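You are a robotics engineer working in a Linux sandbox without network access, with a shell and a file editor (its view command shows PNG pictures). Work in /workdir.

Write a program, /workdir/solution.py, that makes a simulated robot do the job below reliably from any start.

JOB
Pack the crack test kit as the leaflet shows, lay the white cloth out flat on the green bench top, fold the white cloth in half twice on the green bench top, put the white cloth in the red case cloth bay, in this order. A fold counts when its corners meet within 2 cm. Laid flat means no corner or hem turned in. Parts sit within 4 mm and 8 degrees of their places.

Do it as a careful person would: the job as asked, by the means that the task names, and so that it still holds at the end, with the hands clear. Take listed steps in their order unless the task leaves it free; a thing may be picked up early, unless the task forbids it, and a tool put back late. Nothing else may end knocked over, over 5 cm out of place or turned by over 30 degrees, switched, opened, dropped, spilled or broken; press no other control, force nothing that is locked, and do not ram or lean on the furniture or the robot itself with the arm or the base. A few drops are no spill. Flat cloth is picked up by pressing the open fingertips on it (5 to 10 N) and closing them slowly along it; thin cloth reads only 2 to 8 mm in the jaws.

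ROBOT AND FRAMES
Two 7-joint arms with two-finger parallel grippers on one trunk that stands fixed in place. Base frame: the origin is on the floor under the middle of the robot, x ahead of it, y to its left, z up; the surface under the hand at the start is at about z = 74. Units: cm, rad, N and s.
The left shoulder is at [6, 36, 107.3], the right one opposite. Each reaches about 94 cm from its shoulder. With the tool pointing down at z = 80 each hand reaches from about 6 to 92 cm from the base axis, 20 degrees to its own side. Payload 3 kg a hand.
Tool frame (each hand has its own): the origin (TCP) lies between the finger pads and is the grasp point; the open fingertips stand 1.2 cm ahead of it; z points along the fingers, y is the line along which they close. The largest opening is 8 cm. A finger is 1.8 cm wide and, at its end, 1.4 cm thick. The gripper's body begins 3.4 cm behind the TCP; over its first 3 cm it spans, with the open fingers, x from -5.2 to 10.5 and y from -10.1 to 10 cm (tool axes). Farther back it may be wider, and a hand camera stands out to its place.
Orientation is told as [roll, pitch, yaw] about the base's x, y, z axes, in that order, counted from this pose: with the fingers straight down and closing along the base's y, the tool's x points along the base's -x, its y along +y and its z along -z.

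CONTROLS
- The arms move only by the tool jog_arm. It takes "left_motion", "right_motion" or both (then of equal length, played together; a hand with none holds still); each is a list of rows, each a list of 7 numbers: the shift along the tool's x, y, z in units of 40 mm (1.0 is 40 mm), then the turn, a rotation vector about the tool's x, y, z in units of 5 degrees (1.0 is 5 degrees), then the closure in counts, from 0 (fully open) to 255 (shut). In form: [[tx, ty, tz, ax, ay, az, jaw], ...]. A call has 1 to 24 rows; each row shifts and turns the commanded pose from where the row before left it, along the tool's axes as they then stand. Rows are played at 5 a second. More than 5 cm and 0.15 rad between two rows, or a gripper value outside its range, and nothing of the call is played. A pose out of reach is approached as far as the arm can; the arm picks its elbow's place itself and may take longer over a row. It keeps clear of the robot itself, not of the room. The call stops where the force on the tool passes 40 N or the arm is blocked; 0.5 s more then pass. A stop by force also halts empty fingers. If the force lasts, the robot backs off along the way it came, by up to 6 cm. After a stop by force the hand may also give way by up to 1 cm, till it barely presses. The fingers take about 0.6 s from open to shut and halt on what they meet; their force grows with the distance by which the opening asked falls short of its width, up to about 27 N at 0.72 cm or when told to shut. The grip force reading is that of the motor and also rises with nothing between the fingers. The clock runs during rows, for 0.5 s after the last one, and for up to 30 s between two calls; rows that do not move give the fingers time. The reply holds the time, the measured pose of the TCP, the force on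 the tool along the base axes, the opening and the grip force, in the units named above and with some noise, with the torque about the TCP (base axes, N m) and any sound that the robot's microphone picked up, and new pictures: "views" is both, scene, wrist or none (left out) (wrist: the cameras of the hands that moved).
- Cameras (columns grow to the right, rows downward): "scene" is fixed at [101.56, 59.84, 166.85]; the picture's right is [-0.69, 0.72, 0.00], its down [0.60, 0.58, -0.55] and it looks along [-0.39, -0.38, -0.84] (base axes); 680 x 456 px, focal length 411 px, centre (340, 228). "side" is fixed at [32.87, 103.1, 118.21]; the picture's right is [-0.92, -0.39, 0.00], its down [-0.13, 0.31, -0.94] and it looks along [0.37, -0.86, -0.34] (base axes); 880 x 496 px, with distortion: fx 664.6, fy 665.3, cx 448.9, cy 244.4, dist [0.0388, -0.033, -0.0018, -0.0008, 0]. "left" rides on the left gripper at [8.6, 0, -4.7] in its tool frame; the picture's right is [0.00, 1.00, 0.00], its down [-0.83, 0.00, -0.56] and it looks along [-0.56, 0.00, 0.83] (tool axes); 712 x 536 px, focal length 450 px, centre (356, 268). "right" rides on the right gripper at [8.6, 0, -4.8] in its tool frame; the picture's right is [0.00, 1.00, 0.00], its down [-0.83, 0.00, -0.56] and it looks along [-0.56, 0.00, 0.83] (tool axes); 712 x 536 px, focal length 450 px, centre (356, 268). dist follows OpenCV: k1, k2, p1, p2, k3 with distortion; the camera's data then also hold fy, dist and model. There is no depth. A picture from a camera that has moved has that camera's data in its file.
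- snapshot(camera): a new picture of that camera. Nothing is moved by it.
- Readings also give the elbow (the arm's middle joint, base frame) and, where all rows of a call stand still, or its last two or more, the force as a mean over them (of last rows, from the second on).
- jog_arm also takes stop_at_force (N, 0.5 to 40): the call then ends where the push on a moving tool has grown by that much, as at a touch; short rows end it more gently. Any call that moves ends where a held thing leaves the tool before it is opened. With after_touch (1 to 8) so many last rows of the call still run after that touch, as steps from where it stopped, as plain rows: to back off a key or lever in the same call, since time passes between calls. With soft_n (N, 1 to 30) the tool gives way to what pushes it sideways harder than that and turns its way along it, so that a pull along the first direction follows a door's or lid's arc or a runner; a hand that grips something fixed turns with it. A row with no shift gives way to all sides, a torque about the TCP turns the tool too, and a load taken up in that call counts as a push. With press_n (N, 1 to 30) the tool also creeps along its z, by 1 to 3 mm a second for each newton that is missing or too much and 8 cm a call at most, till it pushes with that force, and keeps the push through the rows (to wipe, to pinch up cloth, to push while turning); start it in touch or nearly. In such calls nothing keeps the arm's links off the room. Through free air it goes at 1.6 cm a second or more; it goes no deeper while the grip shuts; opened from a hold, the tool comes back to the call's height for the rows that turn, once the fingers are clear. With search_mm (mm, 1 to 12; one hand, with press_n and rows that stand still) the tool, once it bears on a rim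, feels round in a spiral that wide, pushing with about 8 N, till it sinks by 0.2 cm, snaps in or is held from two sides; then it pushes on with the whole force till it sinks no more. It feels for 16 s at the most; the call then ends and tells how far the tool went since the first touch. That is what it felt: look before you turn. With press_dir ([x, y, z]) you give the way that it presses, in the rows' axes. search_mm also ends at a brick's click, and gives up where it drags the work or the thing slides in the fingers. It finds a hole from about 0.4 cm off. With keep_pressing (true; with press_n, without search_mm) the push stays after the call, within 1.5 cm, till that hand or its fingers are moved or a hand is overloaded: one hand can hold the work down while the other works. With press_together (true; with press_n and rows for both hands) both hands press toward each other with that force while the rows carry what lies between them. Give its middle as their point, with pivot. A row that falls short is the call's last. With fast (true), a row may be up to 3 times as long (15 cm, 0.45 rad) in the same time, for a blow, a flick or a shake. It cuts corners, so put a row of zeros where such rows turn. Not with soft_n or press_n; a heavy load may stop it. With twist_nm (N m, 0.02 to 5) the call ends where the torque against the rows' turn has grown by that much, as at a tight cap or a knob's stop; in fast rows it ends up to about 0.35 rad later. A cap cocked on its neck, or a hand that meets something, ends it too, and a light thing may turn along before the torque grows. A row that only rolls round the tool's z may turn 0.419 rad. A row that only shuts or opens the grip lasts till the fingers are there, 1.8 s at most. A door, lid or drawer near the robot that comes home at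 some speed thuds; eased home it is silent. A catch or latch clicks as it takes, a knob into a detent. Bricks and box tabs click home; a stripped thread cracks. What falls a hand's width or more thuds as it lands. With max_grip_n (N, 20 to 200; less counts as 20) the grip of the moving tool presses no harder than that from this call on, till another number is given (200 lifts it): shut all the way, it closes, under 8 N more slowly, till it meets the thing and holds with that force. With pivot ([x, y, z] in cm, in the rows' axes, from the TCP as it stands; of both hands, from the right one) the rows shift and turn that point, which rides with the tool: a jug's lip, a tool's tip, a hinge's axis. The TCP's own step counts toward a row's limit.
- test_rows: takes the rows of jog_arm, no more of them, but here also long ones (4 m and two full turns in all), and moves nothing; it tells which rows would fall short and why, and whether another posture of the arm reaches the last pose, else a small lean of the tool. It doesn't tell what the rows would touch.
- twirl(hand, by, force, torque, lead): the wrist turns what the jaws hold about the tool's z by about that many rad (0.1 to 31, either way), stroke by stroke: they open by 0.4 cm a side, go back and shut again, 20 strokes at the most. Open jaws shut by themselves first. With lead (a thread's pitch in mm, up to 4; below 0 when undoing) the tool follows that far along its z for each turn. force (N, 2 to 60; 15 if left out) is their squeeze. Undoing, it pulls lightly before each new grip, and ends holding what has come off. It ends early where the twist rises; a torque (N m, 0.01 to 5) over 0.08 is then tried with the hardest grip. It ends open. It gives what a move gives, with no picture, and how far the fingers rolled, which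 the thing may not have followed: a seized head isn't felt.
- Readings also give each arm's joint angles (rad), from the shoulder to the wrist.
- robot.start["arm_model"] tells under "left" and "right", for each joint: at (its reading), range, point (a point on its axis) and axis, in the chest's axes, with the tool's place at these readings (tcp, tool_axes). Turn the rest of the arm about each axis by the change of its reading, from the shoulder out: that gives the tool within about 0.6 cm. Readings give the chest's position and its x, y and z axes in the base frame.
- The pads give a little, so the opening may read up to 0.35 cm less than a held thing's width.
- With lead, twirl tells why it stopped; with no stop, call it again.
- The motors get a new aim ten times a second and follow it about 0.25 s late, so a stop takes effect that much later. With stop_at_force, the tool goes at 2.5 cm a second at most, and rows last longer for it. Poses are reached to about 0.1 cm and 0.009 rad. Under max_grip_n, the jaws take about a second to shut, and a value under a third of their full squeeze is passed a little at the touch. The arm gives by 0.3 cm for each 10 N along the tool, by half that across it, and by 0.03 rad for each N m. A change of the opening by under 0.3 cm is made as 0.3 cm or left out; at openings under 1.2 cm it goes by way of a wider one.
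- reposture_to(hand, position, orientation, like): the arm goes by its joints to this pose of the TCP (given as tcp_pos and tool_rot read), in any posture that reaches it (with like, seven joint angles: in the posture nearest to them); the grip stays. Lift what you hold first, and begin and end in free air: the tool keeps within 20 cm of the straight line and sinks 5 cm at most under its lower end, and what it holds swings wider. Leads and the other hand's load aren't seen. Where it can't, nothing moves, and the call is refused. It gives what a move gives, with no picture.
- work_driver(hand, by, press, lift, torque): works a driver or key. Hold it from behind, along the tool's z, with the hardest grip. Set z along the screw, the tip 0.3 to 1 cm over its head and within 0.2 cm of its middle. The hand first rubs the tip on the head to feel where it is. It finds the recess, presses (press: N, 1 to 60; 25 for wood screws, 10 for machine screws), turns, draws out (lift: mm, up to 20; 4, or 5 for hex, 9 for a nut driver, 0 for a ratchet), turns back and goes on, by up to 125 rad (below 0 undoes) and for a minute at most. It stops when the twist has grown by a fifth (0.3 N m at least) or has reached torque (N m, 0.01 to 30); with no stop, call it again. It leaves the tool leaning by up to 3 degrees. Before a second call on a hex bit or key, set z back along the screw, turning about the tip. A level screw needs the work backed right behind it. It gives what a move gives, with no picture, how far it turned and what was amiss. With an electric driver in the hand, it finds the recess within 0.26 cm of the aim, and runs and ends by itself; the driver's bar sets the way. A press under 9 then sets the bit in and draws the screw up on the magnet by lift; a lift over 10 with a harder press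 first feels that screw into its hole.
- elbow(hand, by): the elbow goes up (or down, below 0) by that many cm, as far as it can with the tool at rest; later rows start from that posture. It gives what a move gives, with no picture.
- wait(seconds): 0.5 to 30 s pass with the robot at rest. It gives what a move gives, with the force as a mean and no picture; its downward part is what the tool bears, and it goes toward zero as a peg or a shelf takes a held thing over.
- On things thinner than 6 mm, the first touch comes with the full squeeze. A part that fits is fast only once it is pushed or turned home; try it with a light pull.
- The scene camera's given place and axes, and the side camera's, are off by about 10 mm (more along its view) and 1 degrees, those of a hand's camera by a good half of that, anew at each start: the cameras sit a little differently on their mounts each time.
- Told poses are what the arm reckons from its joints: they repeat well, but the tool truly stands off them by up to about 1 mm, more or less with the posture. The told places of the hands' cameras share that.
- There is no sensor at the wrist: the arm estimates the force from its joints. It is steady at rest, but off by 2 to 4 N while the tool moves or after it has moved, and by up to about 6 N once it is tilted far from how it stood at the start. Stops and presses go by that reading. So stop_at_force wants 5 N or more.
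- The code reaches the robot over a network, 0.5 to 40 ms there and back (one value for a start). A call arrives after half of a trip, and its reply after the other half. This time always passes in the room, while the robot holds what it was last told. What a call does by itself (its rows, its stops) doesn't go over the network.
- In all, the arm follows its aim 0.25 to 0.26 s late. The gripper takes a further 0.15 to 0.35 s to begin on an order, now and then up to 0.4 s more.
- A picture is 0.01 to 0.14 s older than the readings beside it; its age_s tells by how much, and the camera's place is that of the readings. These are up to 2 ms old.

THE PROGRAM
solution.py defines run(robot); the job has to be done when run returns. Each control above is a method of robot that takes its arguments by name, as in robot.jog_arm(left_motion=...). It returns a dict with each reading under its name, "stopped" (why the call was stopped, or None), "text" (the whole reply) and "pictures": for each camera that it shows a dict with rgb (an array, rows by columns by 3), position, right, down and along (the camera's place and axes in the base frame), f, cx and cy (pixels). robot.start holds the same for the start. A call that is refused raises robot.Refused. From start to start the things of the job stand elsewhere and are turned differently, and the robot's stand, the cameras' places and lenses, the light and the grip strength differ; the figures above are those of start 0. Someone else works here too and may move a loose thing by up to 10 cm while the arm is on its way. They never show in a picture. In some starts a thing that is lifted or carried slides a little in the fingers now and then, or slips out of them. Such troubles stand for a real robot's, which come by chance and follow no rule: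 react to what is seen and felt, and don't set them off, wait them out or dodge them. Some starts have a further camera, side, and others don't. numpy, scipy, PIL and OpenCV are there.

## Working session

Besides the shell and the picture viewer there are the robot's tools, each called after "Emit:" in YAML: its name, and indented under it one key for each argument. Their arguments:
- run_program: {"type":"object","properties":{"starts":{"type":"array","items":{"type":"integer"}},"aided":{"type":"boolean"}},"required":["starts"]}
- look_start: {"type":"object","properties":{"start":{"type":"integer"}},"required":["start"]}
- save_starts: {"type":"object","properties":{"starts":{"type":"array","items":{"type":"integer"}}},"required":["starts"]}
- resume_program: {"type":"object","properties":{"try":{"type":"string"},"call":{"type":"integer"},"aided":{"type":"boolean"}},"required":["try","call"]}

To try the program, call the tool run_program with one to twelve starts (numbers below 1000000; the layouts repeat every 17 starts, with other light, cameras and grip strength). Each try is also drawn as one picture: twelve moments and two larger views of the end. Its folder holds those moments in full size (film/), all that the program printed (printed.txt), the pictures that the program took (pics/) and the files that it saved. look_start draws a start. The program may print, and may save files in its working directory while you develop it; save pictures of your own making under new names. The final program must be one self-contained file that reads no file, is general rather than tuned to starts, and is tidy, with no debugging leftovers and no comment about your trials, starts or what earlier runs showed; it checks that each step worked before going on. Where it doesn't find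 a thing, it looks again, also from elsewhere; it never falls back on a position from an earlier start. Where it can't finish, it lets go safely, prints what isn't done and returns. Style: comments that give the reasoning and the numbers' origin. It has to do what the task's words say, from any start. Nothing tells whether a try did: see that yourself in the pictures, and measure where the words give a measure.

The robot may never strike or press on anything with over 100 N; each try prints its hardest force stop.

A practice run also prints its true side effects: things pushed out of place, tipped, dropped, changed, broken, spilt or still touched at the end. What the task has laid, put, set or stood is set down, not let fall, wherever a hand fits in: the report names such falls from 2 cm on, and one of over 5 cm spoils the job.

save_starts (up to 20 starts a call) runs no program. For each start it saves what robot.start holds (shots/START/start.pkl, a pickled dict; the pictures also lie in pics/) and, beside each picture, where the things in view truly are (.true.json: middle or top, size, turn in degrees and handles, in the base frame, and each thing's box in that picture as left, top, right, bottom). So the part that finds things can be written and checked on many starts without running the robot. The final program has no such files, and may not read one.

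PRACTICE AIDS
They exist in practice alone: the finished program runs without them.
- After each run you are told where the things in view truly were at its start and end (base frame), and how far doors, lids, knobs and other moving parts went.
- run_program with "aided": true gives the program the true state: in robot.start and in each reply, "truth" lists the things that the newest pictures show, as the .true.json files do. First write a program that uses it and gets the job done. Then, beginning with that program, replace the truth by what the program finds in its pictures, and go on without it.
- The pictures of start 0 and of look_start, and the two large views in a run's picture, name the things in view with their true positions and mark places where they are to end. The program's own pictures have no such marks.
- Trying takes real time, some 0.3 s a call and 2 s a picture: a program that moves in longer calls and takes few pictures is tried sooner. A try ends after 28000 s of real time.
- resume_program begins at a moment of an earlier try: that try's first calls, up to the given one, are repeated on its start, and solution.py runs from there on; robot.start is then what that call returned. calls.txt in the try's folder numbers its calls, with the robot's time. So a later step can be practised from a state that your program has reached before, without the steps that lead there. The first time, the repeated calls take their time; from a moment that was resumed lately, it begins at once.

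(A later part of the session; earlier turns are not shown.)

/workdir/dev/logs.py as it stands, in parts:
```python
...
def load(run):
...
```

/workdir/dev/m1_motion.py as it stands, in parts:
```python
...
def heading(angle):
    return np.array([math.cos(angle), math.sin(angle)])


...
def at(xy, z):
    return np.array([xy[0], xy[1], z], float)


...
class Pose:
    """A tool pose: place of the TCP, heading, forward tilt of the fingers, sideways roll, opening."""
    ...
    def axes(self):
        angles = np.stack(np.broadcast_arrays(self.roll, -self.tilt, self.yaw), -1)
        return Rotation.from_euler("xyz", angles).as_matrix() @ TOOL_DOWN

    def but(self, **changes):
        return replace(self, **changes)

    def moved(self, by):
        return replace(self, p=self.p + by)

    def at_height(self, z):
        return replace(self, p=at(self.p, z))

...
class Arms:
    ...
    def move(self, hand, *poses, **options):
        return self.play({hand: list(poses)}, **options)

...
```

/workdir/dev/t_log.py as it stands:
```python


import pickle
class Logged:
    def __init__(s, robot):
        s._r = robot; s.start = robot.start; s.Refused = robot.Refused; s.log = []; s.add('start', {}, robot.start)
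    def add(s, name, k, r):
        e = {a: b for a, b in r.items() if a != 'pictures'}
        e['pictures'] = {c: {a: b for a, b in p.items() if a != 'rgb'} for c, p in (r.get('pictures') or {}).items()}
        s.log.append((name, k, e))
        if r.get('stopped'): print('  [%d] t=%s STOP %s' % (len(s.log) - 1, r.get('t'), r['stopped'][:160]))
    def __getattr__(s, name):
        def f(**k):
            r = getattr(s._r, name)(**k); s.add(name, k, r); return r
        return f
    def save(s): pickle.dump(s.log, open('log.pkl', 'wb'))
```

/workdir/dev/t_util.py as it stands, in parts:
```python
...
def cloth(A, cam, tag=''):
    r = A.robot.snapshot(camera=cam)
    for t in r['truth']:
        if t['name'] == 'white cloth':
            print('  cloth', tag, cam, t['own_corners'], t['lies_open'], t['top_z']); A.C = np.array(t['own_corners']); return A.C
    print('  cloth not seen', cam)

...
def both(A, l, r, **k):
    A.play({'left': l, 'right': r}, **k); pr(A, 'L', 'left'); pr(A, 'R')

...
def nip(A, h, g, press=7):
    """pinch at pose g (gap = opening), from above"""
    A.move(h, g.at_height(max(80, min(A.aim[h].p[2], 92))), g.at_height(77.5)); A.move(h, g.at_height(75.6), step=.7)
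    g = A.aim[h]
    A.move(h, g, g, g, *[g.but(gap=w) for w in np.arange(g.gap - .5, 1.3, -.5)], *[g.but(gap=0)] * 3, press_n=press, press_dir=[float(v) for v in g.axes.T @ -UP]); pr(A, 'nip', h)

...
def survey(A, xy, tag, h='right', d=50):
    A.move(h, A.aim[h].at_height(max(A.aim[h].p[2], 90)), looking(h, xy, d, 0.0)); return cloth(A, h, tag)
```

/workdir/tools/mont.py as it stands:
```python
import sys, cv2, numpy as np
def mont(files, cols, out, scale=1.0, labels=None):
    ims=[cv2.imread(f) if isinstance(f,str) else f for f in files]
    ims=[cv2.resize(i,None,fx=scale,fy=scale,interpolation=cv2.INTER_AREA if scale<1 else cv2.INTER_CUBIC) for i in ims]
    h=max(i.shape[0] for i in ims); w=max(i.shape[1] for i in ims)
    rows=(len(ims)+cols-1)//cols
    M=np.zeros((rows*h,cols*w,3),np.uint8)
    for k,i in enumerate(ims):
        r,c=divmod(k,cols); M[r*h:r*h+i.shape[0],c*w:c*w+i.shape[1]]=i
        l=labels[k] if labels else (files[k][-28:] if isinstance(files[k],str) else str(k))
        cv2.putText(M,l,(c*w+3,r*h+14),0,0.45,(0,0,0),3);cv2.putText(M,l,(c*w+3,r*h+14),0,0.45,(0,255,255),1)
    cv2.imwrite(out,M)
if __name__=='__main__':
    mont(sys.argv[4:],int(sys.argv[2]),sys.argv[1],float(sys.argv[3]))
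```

View /workdir/view/a.png

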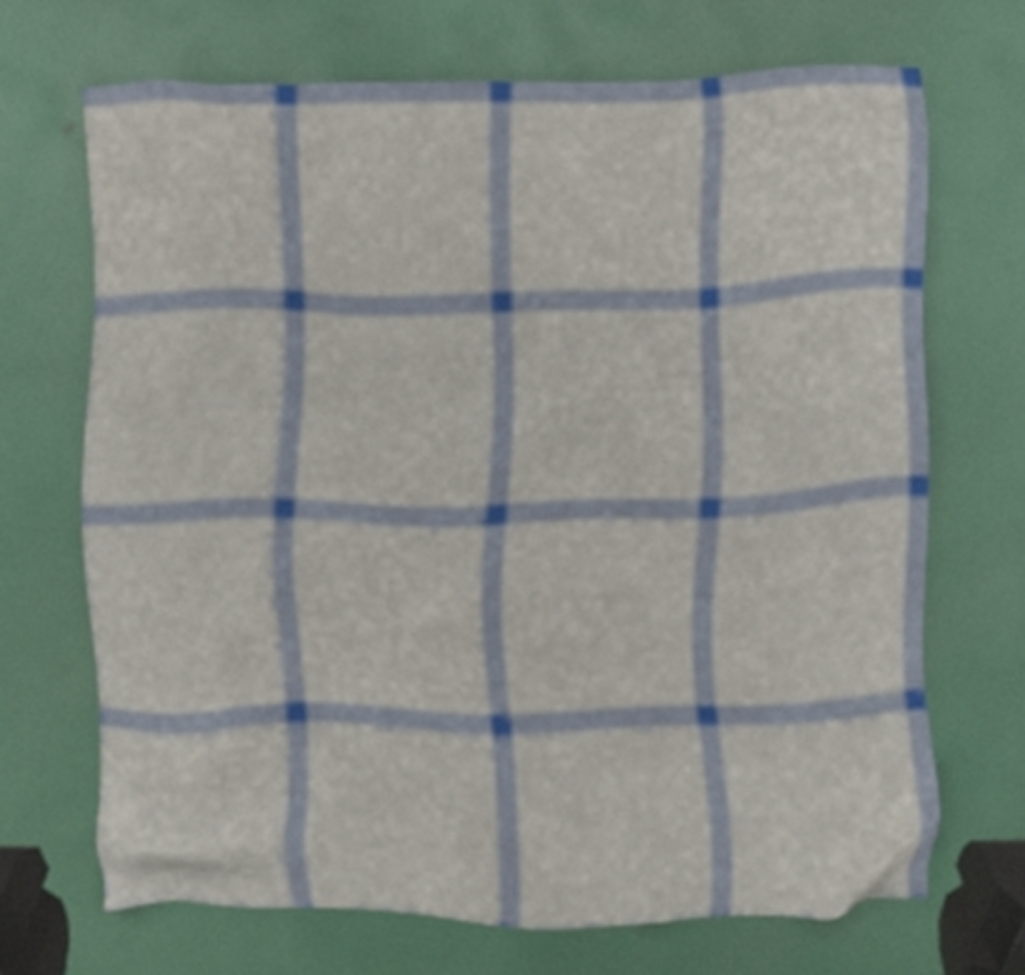

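```bash
cd /workdir && cp dev/t1.py dev/e_lay.py && cat > dev/t1.py <<'E'

def run(robot):
    robot = Logged(robot)
    try: go(Arms(robot))
    finally: robot.save()

def go(A):
    a, b, C, D = cloth(A, 'right')[:, :2]
    l = Pose(at(D + [-1.1, -2.5], 77), 0, .2, gap=3); r = Pose(at(C + [-1.1, 2.5], 77), 0, 0, gap=3)
    l = l.moved(-at(l.axes[:2, 2] * 1.2, 0))
    A.move('right', r.at_height(92)); nip(A, 'right', r)
    A.move('left', l.at_height(100)); nip(A, 'left', l)
    l, r = A.aim['left'], A.aim['right']
    both(A, [l.at_height(78)], [r.at_height(78)], step=2); cloth(A, 'left', 'up'); cloth(A, 'right', 'up')
    def arc(g, to, tilt, s):
        p = at(g.p[:2] + (to - g.p[:2]) * s, 78 + 12 * math.sin(math.pi * s) + 1.5 * s)
        return g.but(p=p, tilt=g.tilt + (tilt - g.tilt) * s)
    w = (l.p[1] - r.p[1]); ym = (a[1] + b[1]) / 2
    tl, tr = np.array([a[0] + 1.5, ym + w / 2]), np.array([b[0] + 1.5, ym - w / 2])
    S = np.linspace(0, 1, 13)[1:]
    both(A, [arc(l, tl, .8, s) for s in S[:6]], [arc(r, tr, .8, s) for s in S[:6]], step=2); cloth(A, 'side', 'top')
    both(A, [arc(l, tl, .8, s) for s in S[6:]], [arc(r, tr, .8, s) for s in S[6:]], step=2); cloth(A, 'side', 'over'); cloth(A, 'left'); cloth(A, 'right')
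    both(A, [A.aim['left'].at_height(76.5)], [A.aim['right'].at_height(76.5)], step=1); cloth(A, 'left', 'down'); cloth(A, 'right')
    both(A, [A.aim['left'].but(gap=3)] * 2, [A.aim['right'].but(gap=3)] * 2); cloth(A, 'left', 'open')
    l, r = A.aim['left'], A.aim['right']
    both(A, [l.moved([-3, 0, 4]), l.at_height(100), Pose(np.array([42., 22, 105]), -.8)], [r.moved([-3, 0, 4]), r.at_height(100), r.at_height(101)])
    survey(A, (a[0] + 10, ym), 'fold', d=42)
E
cat dev/m1_motion.py dev/m2_room.py dev/t_log.py dev/t_util.py dev/t1.py > solution.py
```

```text
(no output)
```

Emit:
resume_program:
  try: "014_start2"
  call: 110
  aided: true

```text
start 2: the program ran to its end; ended at 230 s after 26 calls; force stops 0; side effects: none; picture: runs/015_start2/film.png
truly, at the start (base frame, cm): blue cleaner can middle [62.7, -0.9, 81.5], turned 39.0 degrees; red dye can middle [53.6, 5.8, 81.5], turned -50.0 degrees; white developer can middle [44.2, 0.7, 81.5], turned -156.0 degrees; inspection torch middle [71.4, 9.2, 79.6], turned 99.0 degrees; stand magnifier middle [55.2, -7.4, 76.3], turned -77.0 degrees; brass block brush middle [42.8, -10.8, 76.0], turned -20.0 degrees; white cloth middle [60.1, -25.0, 74.6], its own corners [[48.9, -22.8, 74.2], [40.4, -38.3, 74.1], [73.2, -30.1, 74.1], [80.2, -10.2, 74.1]], 54% lying open; green bench top top [65.5, 0.0, 74.0], turned -90.0 degrees; red case cloth bay top [50.9, 33.8, 74.4], turned -90.0 degrees; red case middle [55.5, 30.0, 76.4], turned -90.0 degrees; test kit leaflet middle [86.1, 32.7, 87.3], turned -89.0 degrees
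truly, at the end (base frame, cm): blue cleaner can middle [67.4, 40.4, 81.9], turned 62.0 degrees; red dye can middle [67.4, 30.9, 81.9], turned -28.0 degrees; white developer can middle [67.4, 21.4, 81.9], turned -134.0 degrees; inspection torch middle [59.6, 18.5, 80.0], turned 122.0 degrees; stand magnifier middle [53.3, 18.7, 76.7], turned -54.0 degrees; brass block brush middle [44.7, 18.7, 76.4], turned -90.0 degrees; white cloth middle [46.3, -15.0, 74.3], its own corners [[39.7, 3.7, 74.1], [39.6, -33.3, 74.1], [43.4, -32.9, 75.0], [43.1, 3.0, 74.4]], 44% lying open; green bench top top [65.5, 0.0, 74.0], turned -90.0 degrees; red case cloth bay top [50.9, 33.9, 74.4], turned -90.0 degrees; red case middle [55.5, 30.0, 76.4], turned -90.0 degrees
  cloth  right [[38.9, 3.2, 74.1], [39.4, -33.7, 74.1], [75.8, -32.8, 75.1], [75.6, 3.6, 74.1]] 0.98 75.1
nip 207.7 [74.78, -30.18, 75.43] [0.003, 0.0, 0.004] [0.6, -1.3, 7.6] 0.17 17.3 
nip 216.3 [74.36, 0.89, 75.51] [0.0, -0.208, -0.004] [0.6, -0.6, 6.7] 0.27 8.1 
L 217.3 [74.31, 1.04, 77.47] [0.004, -0.202, -0.004] [-0.2, -1.4, 2.1] 0.27 7.6 
R 217.3 [74.63, -30.23, 77.46] [-0.002, 0.007, -0.005] [-0.7, 0.1, 1.4] 0.17 17.2 
  cloth up left [[39.8, 3.7, 74.1], [39.6, -33.3, 74.1], [75.9, -31.0, 74.8], [75.2, 2.5, 75.4]] 0.96 77.4
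  cloth up right [[39.8, 3.7, 74.1], [39.6, -33.3, 74.1], [75.9, -31.0, 74.8], [75.2, 2.5, 75.4]] 0.96 77.4
L 220.7 [57.39, 0.8, 90.81] [-0.002, -0.498, 0.0] [0.6, -1.1, 1.5] 0.27 7.9 
R 220.7 [57.83, -30.59, 90.81] [0.0, -0.396, -0.002] [-0.6, -0.8, 1.2] 0.17 17.4 
  cloth top side [[39.8, 3.7, 74.1], [39.6, -33.3, 74.1], [60.1, -31.2, 88.8], [58.9, 2.2, 88.9]] 0.53 90.8
L 226.1 [40.33, 0.44, 79.5] [0.002, -0.801, -0.002] [0.3, -1.6, 3.4] 0.27 7.7 
R 226.1 [40.95, -30.94, 79.65] [-0.007, -0.794, 0.005] [-1.5, 0.7, 0.6] 0.17 17.3 
  cloth over side [[39.7, 3.7, 74.1], [39.6, -33.3, 74.1], [43.8, -31.6, 78.6], [42.3, 1.8, 78.1]] 0.44 80.1
  cloth  left [[39.7, 3.7, 74.1], [39.6, -33.3, 74.1], [43.8, -31.7, 78.6], [42.3, 1.8, 78.1]] 0.44 80.1
  cloth  right [[39.7, 3.7, 74.1], [39.6, -33.3, 74.1], [43.8, -31.7, 78.6], [42.3, 1.8, 78.1]] 0.44 80.1
L 227.1 [40.34, 0.39, 77.43] [0.002, -0.801, 0.0] [1.1, -1.1, 3.5] 0.27 8.0 
R 227.1 [41.07, -30.85, 78.84] [-0.014, -0.789, 0.0] [-0.9, 0.6, 2.0] 0.17 17.5 
  cloth down left [[39.7, 3.7, 74.1], [39.6, -33.3, 74.1], [44.0, -31.3, 77.7], [42.3, 1.8, 76.1]] 0.44 78.1
  cloth  right [[39.7, 3.7, 74.1], [39.6, -33.3, 74.1], [44.0, -31.3, 77.7], [42.3, 1.8, 76.1]] 0.44 78.1
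L 228.4 [40.35, 0.39, 77.44] [0.002, -0.801, -0.002] [1.2, -1.2, 3.5] 2.96 0.1 
R 228.4 [41.08, -30.85, 78.84] [-0.014, -0.789, 0.0] [-0.9, 0.5, 2.1] 2.98 0.2 
  cloth open left [[39.7, 3.7, 74.1], [39.6, -33.3, 74.1], [43.4, -32.9, 75.0], [42.9, 2.9, 74.4]] 0.44 76.3
L 229.6 [37.92, 0.44, 85.22] [0.0, -0.798, -0.002] [0.9, -0.7, 1.2] 2.96 0.0 
R 229.6 [38.51, -30.88, 85.63] [-0.014, -0.786, 0.0] [-1.8, 1.5, 0.7] 2.98 0.0 
  cloth fold right [[39.7, 3.7, 74.1], [39.6, -33.3, 74.1], [43.4, -32.9, 75.0], [43.1, 3.0, 74.4]] 0.44 76.4
```

```bash
cd /workdir; tail -3 runs/015_start2/calls.txt | tr '\n' ';';  python tools/mont.py view/a.png 3 0.7 $(ls runs/015_start2/pics/*.png | tail -9)
```

```text
134 229.6 s jog_arm;135 230.3 s jog_arm;136 230.3 s snapshot;
```

View /workdir/view/a.png

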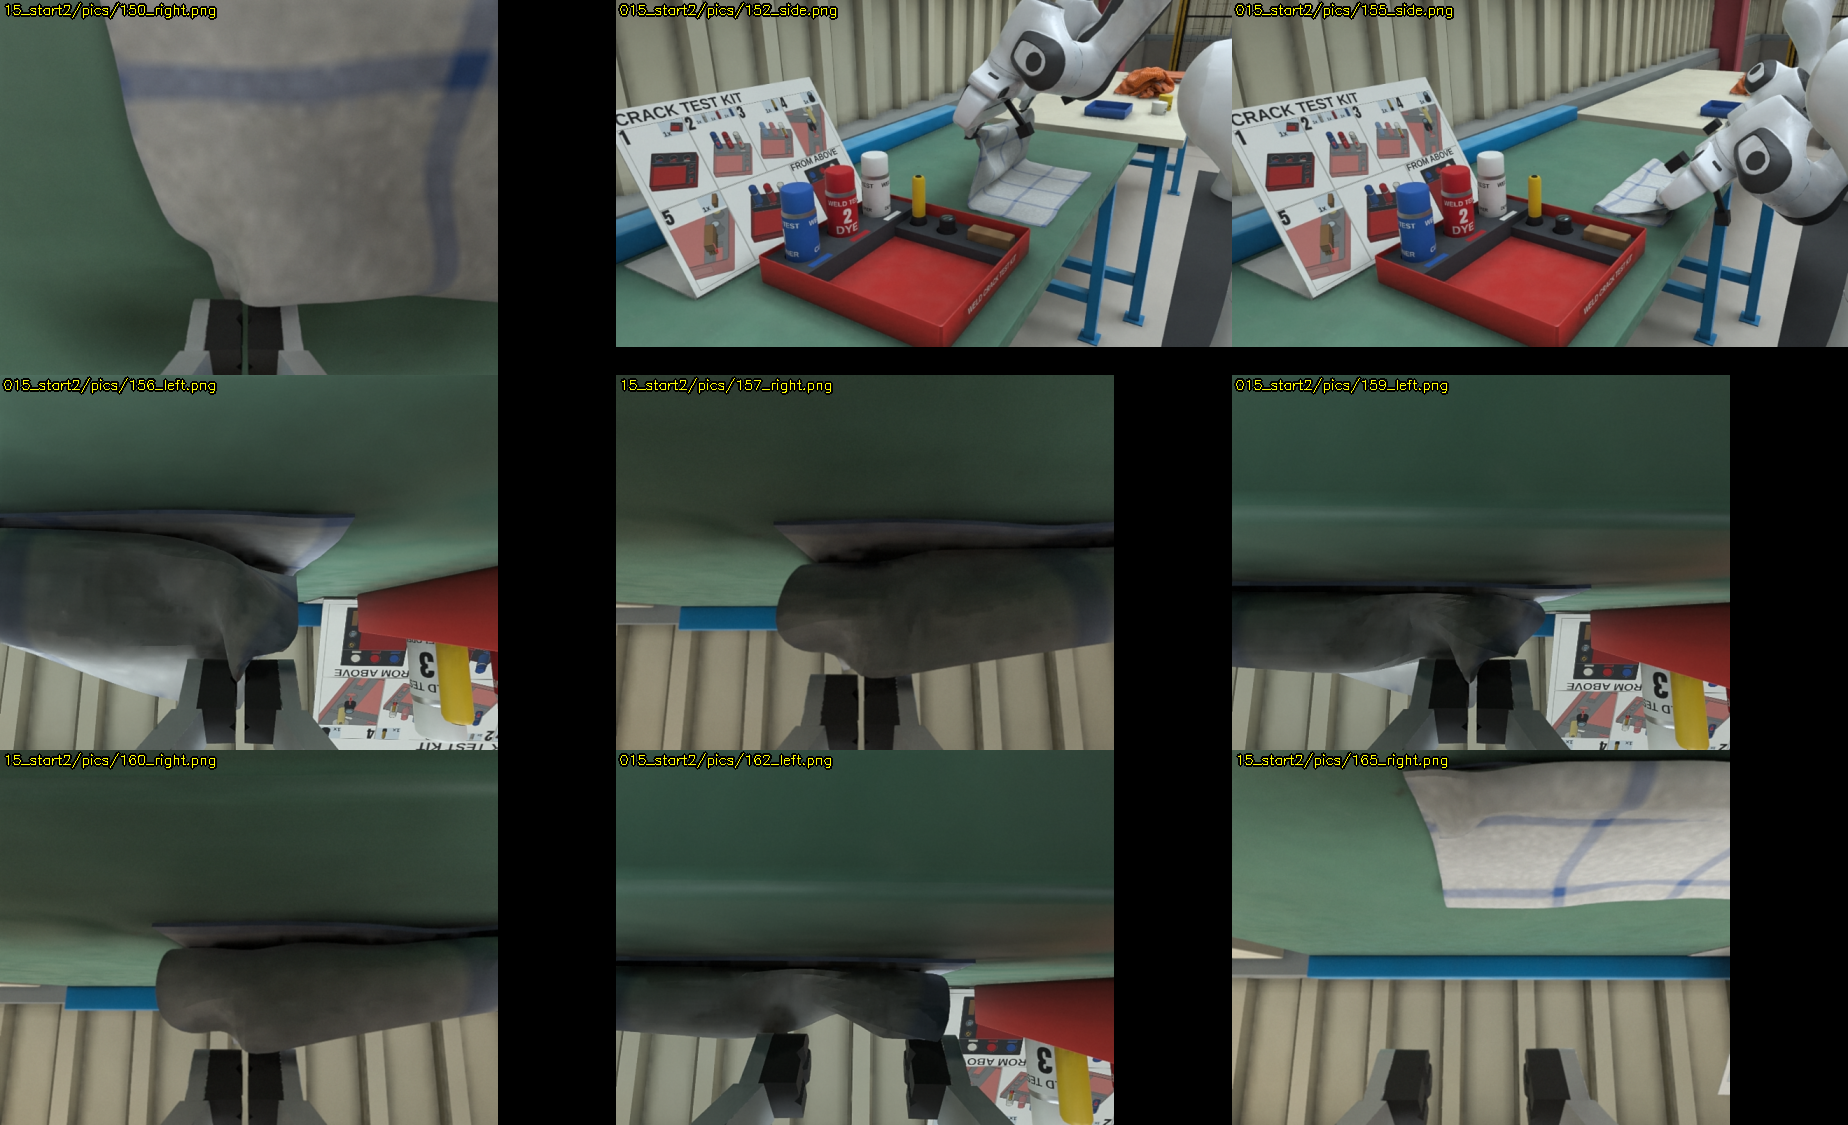

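```bash
cd /workdir && python - <<'E'
import pickle
L=pickle.load(open('runs/015_start2/log.pkl','rb'))
for i,(n,k,e) in enumerate(L):
    if n=='jog_arm' and i>14:
        extra=[l for l in e['text'].split('\n') if not l.startswith(('left_','right_','chest','t:'))]
        print(i,e['t'],len(k.get('right_motion',[])),e['left_joint angles'],e['right_joint angles'],extra)
print({h:[j['range'] for j in v['joints']] if 'joints' in v else v.keys() for h,v in pickle.load(open('shots/0/start.pkl','rb'))['arm_model'].items()})
E
```

```text
15 226.1 13 [2.047, 0.944, -0.817, 2.531, 0.691, -0.265, 0.829] [-1.529, 0.864, 1.159, 2.909, -2.855, 0.902, 2.065] ["left joints allow a turn about the tool's z of: [6.283, -2.094]", "right joints allow a turn about the tool's z of: [0.175, -6.283]"]
19 227.1 3 [2.002, 0.986, -0.764, 2.501, 0.693, -0.293, 0.853] [-1.491, 0.88, 1.124, 2.899, -2.855, 0.93, 2.066] ['right hand out of reach, approached as far as the arm can: row 2 (row 2: joint 5, 7 at its end (1 is at the shoulder); short by 1.2 cm and 0.017 rad)', "left joints allow a turn about the tool's z of: [6.283, -1.92]", "right joints allow a turn about the tool's z of: [0.175, -6.283]"]
22 228.4 2 [2.002, 0.986, -0.764, 2.501, 0.693, -0.293, 0.852] [-1.491, 0.88, 1.124, 2.899, -2.855, 0.93, 2.066] ["left joints allow a turn about the tool's z of: [6.283, -1.92]", "right joints allow a turn about the tool's z of: [0.175, -6.283]"]
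24 229.6 16 [2.313, 0.867, -1.026, 2.632, 0.742, -0.126, 0.773] [-1.88, 0.702, 1.599, 3.035, -2.644, 0.74, 2.073] ["right hand out of reach, approached as far as the arm can: row 3 (row 3: the arm would meet the robot's body; short by 0.6 cm and 0.0 rad)", "left joints allow a turn about the tool's z of: [6.109, -1.745]", "right joints allow a turn about the tool's z of: [0.0, -6.283]"]
25 230.3 13 [2.314, 0.873, -1.026, 2.63, 0.744, -0.127, 0.777] [-1.88, 0.703, 1.6, 3.035, -2.648, 0.744, 2.075] ["right hand out of reach, approached as far as the arm can: row 1 (row 1: the arm would meet the robot's body; short by 2.2 cm and 0.0 rad)", "right joints allow a turn about the tool's z of: [0.0, -6.283]"]
{'left': dict_keys(['at', 'range', 'point', 'axis', 'slides', 'tcp', 'tool_axes']), 'right': dict_keys(['at', 'range', 'point', 'axis', 'slides', 'tcp', 'tool_axes'])}
```

View /workdir/runs/015_start2/film.png

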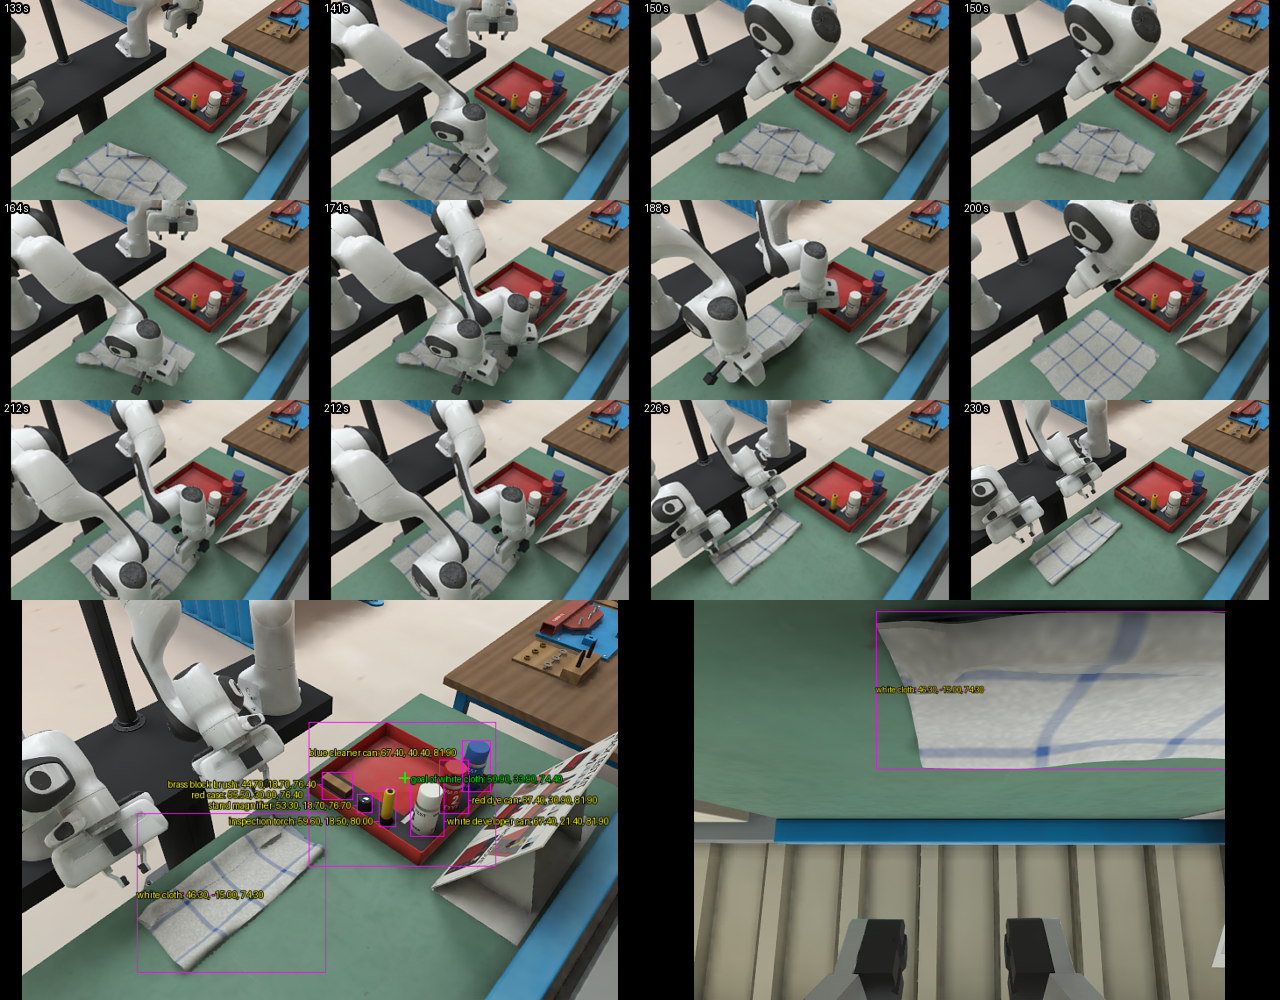

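```bash
cd /workdir && cat > dev/t1.py <<'E'

def run(robot):
    robot = Logged(robot)
    try: go(Arms(robot))
    finally: robot.save()

def go(A):
    a, b, C, D = cloth(A, 'right')[:, :2]
    l = Pose(at(D + [-1.7, -1.3], 77), -H, 0, gap=2.2); r = Pose(at(C + [-2.3, 1.3], 77), H, 0, gap=3)
    A.move('right', r.at_height(92)); nip(A, 'right', r)
    A.move('left', l.at_height(100)); nip(A, 'left', l)
    l, r = A.aim['left'], A.aim['right']
    both(A, [l.at_height(78)], [r.at_height(78)], step=2); a, b = cloth(A, 'left', 'up')[:2, :2]; cloth(A, 'right', 'up')
    w = (l.p[1] - r.p[1]); ym = (a[1] + b[1]) / 2
    tl, tr = np.array([a[0] + 2.3, ym + w / 2]), np.array([b[0] + 2.9, ym - w / 2])
    prof = [(.15, 84), (.35, 87), (.55, 85), (.75, 80), (1, 77.2)]
    arc = lambda g, to: [g.but(p=at(g.p[:2] + (to - g.p[:2]) * s, z)) for s, z in prof]
    both(A, arc(l, tl), arc(r, tr), step=2); cloth(A, 'side', 'over'); cloth(A, 'left'); cloth(A, 'right')
    both(A, [A.aim['left'].but(gap=7)] * 2, [A.aim['right'].but(gap=7)] * 2); cloth(A, 'left', 'open'); cloth(A, 'right')
    l, r = A.aim['left'], A.aim['right']
    both(A, [l.at_height(100), Pose(np.array([42., 22, 105]), -.8)], [r.at_height(100), r.at_height(101)])
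    survey(A, (a[0] + 10, ym), 'fold', d=42)
E
cat dev/m1_motion.py dev/m2_room.py dev/t_log.py dev/t_util.py dev/t1.py > solution.py
cat > tools/last.sh <<'E'
#!/bin/bash
# last.sh cols scale count : montage of the last pictures of the newest run
cd /workdir; r=$(ls -d runs/* | tail -1); echo $r; tail -1 $r/calls.txt; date
python tools/mont.py view/a.png $1 $2 $(ls $r/pics/*.png | tail -$3)
E
```

```text
(no output)
```

Emit:
resume_program:
  try: "014_start2"
  call: 110
  aided: true

```text
start 2: the program ran to its end; ended at 237 s after 22 calls; force stops 0; side effects: none; picture: runs/016_start2/film.png
truly, at the start (base frame, cm): blue cleaner can middle [62.7, -0.9, 81.5], turned 39.0 degrees; red dye can middle [53.6, 5.8, 81.5], turned -50.0 degrees; white developer can middle [44.2, 0.7, 81.5], turned -156.0 degrees; inspection torch middle [71.4, 9.2, 79.6], turned 99.0 degrees; stand magnifier middle [55.2, -7.4, 76.3], turned -77.0 degrees; brass block brush middle [42.8, -10.8, 76.0], turned -20.0 degrees; white cloth middle [60.1, -25.0, 74.6], its own corners [[48.9, -22.8, 74.2], [40.4, -38.3, 74.1], [73.2, -30.1, 74.1], [80.2, -10.2, 74.1]], 54% lying open; green bench top top [65.5, 0.0, 74.0], turned -90.0 degrees; red case cloth bay top [50.9, 33.8, 74.4], turned -90.0 degrees; red case middle [55.5, 30.0, 76.4], turned -90.0 degrees; test kit leaflet middle [86.1, 32.7, 87.3], turned -89.0 degrees
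truly, at the end (base frame, cm): blue cleaner can middle [67.4, 40.4, 81.9], turned 62.0 degrees; red dye can middle [67.4, 30.9, 81.9], turned -28.0 degrees; white developer can middle [67.4, 21.4, 81.9], turned -134.0 degrees; inspection torch middle [59.6, 18.5, 80.0], turned 122.0 degrees; stand magnifier middle [53.3, 18.7, 76.7], turned -54.0 degrees; brass block brush middle [44.7, 18.7, 76.4], turned -90.0 degrees; white cloth middle [48.5, -15.9, 74.3], its own corners [[40.5, 3.0, 74.1], [39.8, -34.1, 74.1], [45.4, -33.0, 75.2], [44.7, 1.4, 74.4]], 47% lying open; green bench top top [65.5, 0.0, 74.0], turned -90.0 degrees; red case cloth bay top [50.9, 33.9, 74.4], turned -90.0 degrees; red case middle [55.5, 30.0, 76.4], turned -90.0 degrees
  cloth  right [[38.9, 3.2, 74.1], [39.4, -33.7, 74.1], [75.8, -32.8, 75.1], [75.6, 3.6, 74.1]] 0.98 75.1
nip 210.0 [73.59, -31.52, 75.42] [0.004, 0.005, 1.566] [-2.2, -0.5, 7.6] 0.21 19.4 
nip 222.6 [73.98, 2.12, 75.36] [0.009, -0.005, -1.571] [-0.5, -1.1, 7.7] 0.21 9.8 
L 223.5 [73.89, 2.18, 77.54] [0.005, -0.004, -1.571] [-0.5, -0.7, -0.2] 0.21 10.3 
R 223.5 [73.48, -31.56, 77.4] [0.007, 0.007, 1.565] [-1.2, -0.9, 2.2] 0.21 19.8 
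  cloth up left [[40.3, 3.0, 74.1], [40.7, -34.2, 74.1], [75.0, -32.7, 75.6], [75.3, 1.0, 74.5]] 0.94 78.1
  cloth up right [[40.3, 3.0, 74.1], [40.7, -34.2, 74.1], [75.0, -32.7, 75.6], [75.3, 1.0, 74.6]] 0.94 78.1
L 228.5 [42.66, 1.2, 77.26] [0.003, -0.002, -1.571] [-0.2, -1.0, 0.4] 0.21 10.2 
R 228.5 [43.65, -32.4, 77.35] [0.007, 0.007, 1.565] [-0.4, -1.4, 1.5] 0.21 20.5 
  cloth over side [[40.5, 3.0, 74.1], [39.8, -34.1, 74.1], [45.1, -33.6, 75.4], [44.3, -0.1, 74.5]] 0.47 77.6
  cloth  left [[40.5, 3.0, 74.1], [39.8, -34.1, 74.1], [45.1, -33.6, 75.4], [44.3, -0.1, 74.5]] 0.47 77.6
  cloth  right [[40.5, 3.0, 74.1], [39.8, -34.1, 74.1], [45.1, -33.6, 75.4], [44.3, -0.1, 74.5]] 0.47 77.6
L 230.3 [42.66, 1.19, 77.25] [0.003, 0.0, -1.571] [0.0, -0.6, 0.6] 6.97 0.0 
R 230.3 [43.61, -32.37, 77.36] [0.005, 0.007, 1.564] [-0.5, 0.2, 0.9] 6.95 0.0 
  cloth open left [[40.5, 3.0, 74.1], [39.8, -34.1, 74.1], [45.4, -33.0, 75.2], [44.7, 1.4, 74.4]] 0.47 76.5
  cloth  right [[40.5, 3.0, 74.1], [39.8, -34.1, 74.1], [45.4, -33.0, 75.2], [44.7, 1.4, 74.4]] 0.47 76.5
L 233.3 [42.01, 22.03, 104.9] [0.0, -0.004, -0.796] [-0.6, -0.5, 0.1] 7.98 0.1 
R 233.3 [43.76, -32.32, 101.17] [0.007, 0.005, 1.564] [-1.1, 0.6, 0.5] 6.95 0.0 
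  cloth fold right [[40.5, 3.0, 74.1], [39.8, -34.1, 74.1], [45.4, -33.0, 75.2], [44.7, 1.4, 74.4]] 0.47 76.5
```

```bash
cd /workdir && bash tools/last.sh 3 0.7 6
```

```text
runs/016_start2
132 236.6 s snapshot
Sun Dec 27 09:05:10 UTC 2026
```

View /workdir/view/a.png

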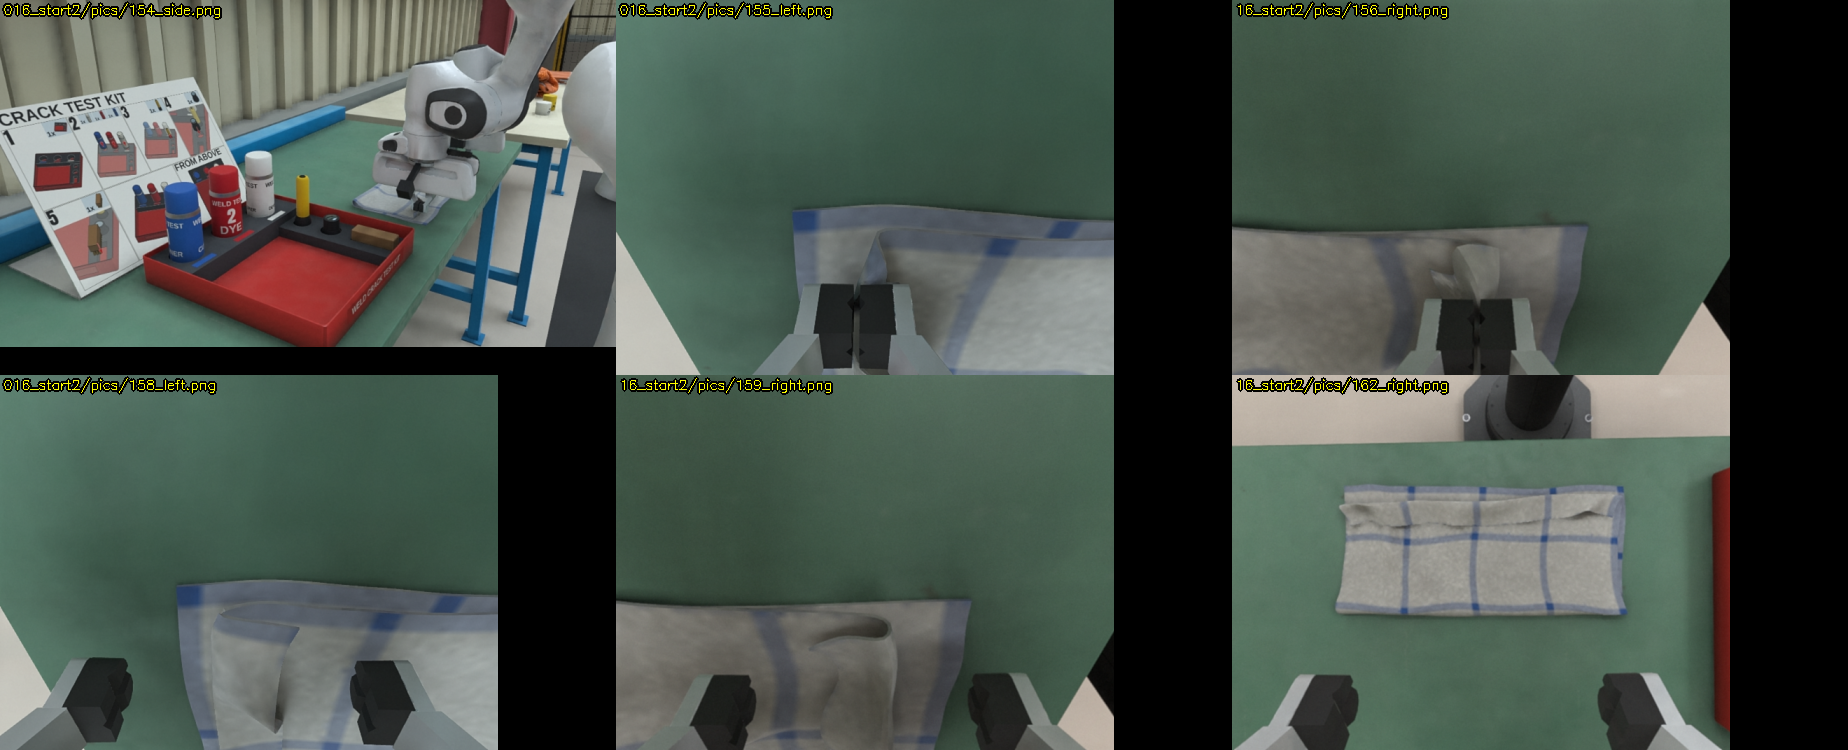

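```bash
cd /workdir && cat >> dev/t_util.py <<'E'

def pair(mid, ang, w, z, yl, yr):
    """hands w apart on a line turned by ang from y; yl, yr = yaws relative to ang"""
    d = heading(ang + H) * w / 2
    return Pose(at(mid + d, z), ang + yl, gap=0), Pose(at(mid - d, z), ang + yr, gap=0)

def duo(A, way, **k):
    both(A, [p[0] for p in way], [p[1] for p in way], **k)
E
cat > dev/t1.py <<'E'

def run(robot):
    robot = Logged(robot)
    try: go(Arms(robot))
    finally: robot.save()

def go(A):
    a, b, C, D = cloth(A, 'right')[:, :2]; xn = 35; cy = 30
    l = Pose(at((a + D) / 2 + [0, -1.3], 77), -H, 0, gap=2.5); r = Pose(at((b + C) / 2 + [0, 1.3], 77), H, 0, gap=2.5)
    A.move('right', r.at_height(92)); nip(A, 'right', r)
    A.move('left', l.at_height(100)); nip(A, 'left', l)
    l, r = A.aim['left'], A.aim['right']; mid = (l.p + r.p)[:2] / 2; w = np.linalg.norm(l.p - r.p)
    both(A, [l.at_height(78)], [r.at_height(78)], step=2); cloth(A, 'left', 'up'); cloth(A, 'right', 'up')
    both(A, [A.aim['left']] * 3, [A.aim['right']] * 3, max_grip_n=40)
    P = lambda m, ang, z: pair(m, ang, w, z, -H, H)
    ang = .65; u = heading(ang); end = np.array([xn + 28., cy - 38])
    duo(A, [P(mid, 0, 95)], step=2); cloth(A, 'side', 'hang')
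    duo(A, [P(end - 27 * u, ang, 95)], step=2); cloth(A, 'side', 'hang')
    duo(A, [P(end - 18 * u, ang, 91.5), P(end, ang, 76.5)], step=1.5); cloth(A, 'side', 'laid')
    both(A, [A.aim['left'].but(gap=3)] * 2, [A.aim['right'].but(gap=3)] * 2)
    l, r = A.aim['left'], A.aim['right']
    both(A, [l.at_height(100), Pose(np.array([42., 22, 105]), -.8)], [r.at_height(100), r.at_height(101)])
    survey(A, end - 9 * u, 'fold', d=46)
E
cat dev/m1_motion.py dev/m2_room.py dev/t_log.py dev/t_util.py dev/t1.py > solution.py
```

```text
(no output)
```

Emit:
resume_program:
  try: "014_start2"
  call: 110
  aided: true

```text
start 2: the program ran to its end; ended at 241 s after 23 calls; force stops 0; side effects: none; picture: runs/017_start2/film.png
truly, at the start (base frame, cm): blue cleaner can middle [62.7, -0.9, 81.5], turned 39.0 degrees; red dye can middle [53.6, 5.8, 81.5], turned -50.0 degrees; white developer can middle [44.2, 0.7, 81.5], turned -156.0 degrees; inspection torch middle [71.4, 9.2, 79.6], turned 99.0 degrees; stand magnifier middle [55.2, -7.4, 76.3], turned -77.0 degrees; brass block brush middle [42.8, -10.8, 76.0], turned -20.0 degrees; white cloth middle [60.1, -25.0, 74.6], its own corners [[48.9, -22.8, 74.2], [40.4, -38.3, 74.1], [73.2, -30.1, 74.1], [80.2, -10.2, 74.1]], 54% lying open; green bench top top [65.5, 0.0, 74.0], turned -90.0 degrees; red case cloth bay top [50.9, 33.8, 74.4], turned -90.0 degrees; red case middle [55.5, 30.0, 76.4], turned -90.0 degrees; test kit leaflet middle [86.1, 32.7, 87.3], turned -89.0 degrees
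truly, at the end (base frame, cm): blue cleaner can middle [67.4, 40.4, 81.9], turned 62.0 degrees; red dye can middle [67.4, 30.9, 81.9], turned -28.0 degrees; white developer can middle [67.4, 21.4, 81.9], turned -134.0 degrees; inspection torch middle [59.6, 18.5, 80.0], turned 122.0 degrees; stand magnifier middle [53.3, 18.7, 76.7], turned -54.0 degrees; brass block brush middle [44.7, 18.7, 76.4], turned -90.0 degrees; white cloth middle [62.0, -24.6, 74.6], its own corners [[41.7, -12.6, 74.1], [61.2, -33.8, 75.6], [75.4, -40.7, 74.1], [76.9, -17.1, 74.1]], 52% lying open; green bench top top [65.5, 0.0, 74.0], turned -90.0 degrees; red case cloth bay top [50.9, 33.9, 74.4], turned -90.0 degrees; red case middle [55.5, 30.0, 76.4], turned -90.0 degrees
  cloth  right [[38.9, 3.2, 74.1], [39.4, -33.7, 74.1], [75.8, -32.8, 75.1], [75.6, 3.6, 74.1]] 0.98 75.1
nip 208.9 [57.73, -32.0, 75.43] [-0.003, 0.003, 1.569] [-0.5, -1.1, 6.6] 0.17 18.8 
nip 218.2 [57.36, 2.01, 75.35] [0.007, -0.007, -1.569] [-0.3, -1.1, 7.1] 0.0 15.4 
L 219.2 [57.27, 2.09, 77.65] [0.005, -0.003, -1.569] [0.0, -0.2, 0.5] 0.0 15.1 
R 219.2 [57.62, -31.97, 77.39] [0.002, 0.003, 1.567] [-1.1, -0.5, 1.7] 0.17 18.5 
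  cloth up left [[39.7, 2.4, 74.1], [41.0, -35.0, 74.1], [75.5, -34.5, 74.9], [75.4, 2.6, 74.1]] 0.95 77.2
  cloth up right [[39.7, 2.4, 74.1], [41.0, -35.0, 74.1], [75.5, -34.5, 74.9], [75.4, 2.6, 74.1]] 0.95 77.2
L 220.3 [57.27, 2.08, 77.69] [0.005, -0.005, -1.569] [0.0, 0.0, 0.6] 0.0 15.1 
R 220.3 [57.61, -31.97, 77.5] [0.002, 0.003, 1.567] [-1.7, -0.2, 1.0] 0.17 18.4 
L 222.7 [57.38, 2.03, 95.07] [0.005, -0.003, -1.569] [0.2, -1.6, 0.5] 0.0 15.1 
R 222.7 [57.48, -31.97, 95.07] [0.002, 0.002, 1.567] [-1.4, -0.1, 0.2] 0.17 19.0 
  cloth hang side [[41.0, -8.4, 74.1], [59.8, -33.5, 76.9], [55.1, -36.9, 77.6], [76.0, -10.7, 74.1]] 0.57 94.9
L 226.2 [31.11, -10.79, 95.08] [0.003, -0.005, -0.92] [0.1, -0.2, 1.9] 0.0 15.0 
R 226.2 [51.82, -37.82, 95.14] [0.003, 0.002, 2.215] [0.2, 0.2, -0.4] 0.17 18.6 
  cloth hang side [[41.5, -10.7, 74.1], [54.8, -39.6, 76.7], [51.9, -44.3, 78.1], [75.4, -19.3, 74.1]] 0.59 95.0
L 231.4 [52.64, 5.44, 76.55] [0.0, -0.004, -0.922] [-1.1, 0.2, 0.1] 0.0 14.9 
R 231.4 [73.27, -21.55, 76.5] [0.003, 0.002, 2.215] [-0.4, -0.4, 1.5] 0.17 18.8 
  cloth laid side [[41.7, -12.6, 74.1], [61.3, -33.7, 75.8], [75.4, -40.7, 74.1], [76.9, -17.1, 74.1]] 0.52 77.0
L 232.7 [52.68, 5.46, 76.52] [0.0, -0.006, -0.922] [-1.3, 0.3, -0.2] 3.0 0.1 
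R 232.7 [73.27, -21.54, 76.48] [0.003, 0.002, 2.215] [0.2, -0.2, 1.9] 2.98 0.0 
L 236.4 [41.97, 22.02, 104.95] [0.003, 0.0, -0.803] [-0.3, -0.2, 2.1] 7.96 0.0 
R 236.4 [73.43, -21.66, 101.08] [0.003, 0.002, 2.215] [-0.9, 0.3, 0.8] 2.98 0.0 
  cloth fold right [[41.7, -12.6, 74.1], [61.2, -33.8, 75.6], [75.4, -40.7, 74.1], [76.9, -17.1, 74.1]] 0.52 77.0
```

```bash
cd /workdir && bash tools/last.sh 3 0.7 6
```

```text
runs/017_start2
133 241.5 s snapshot
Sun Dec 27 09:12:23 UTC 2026
```

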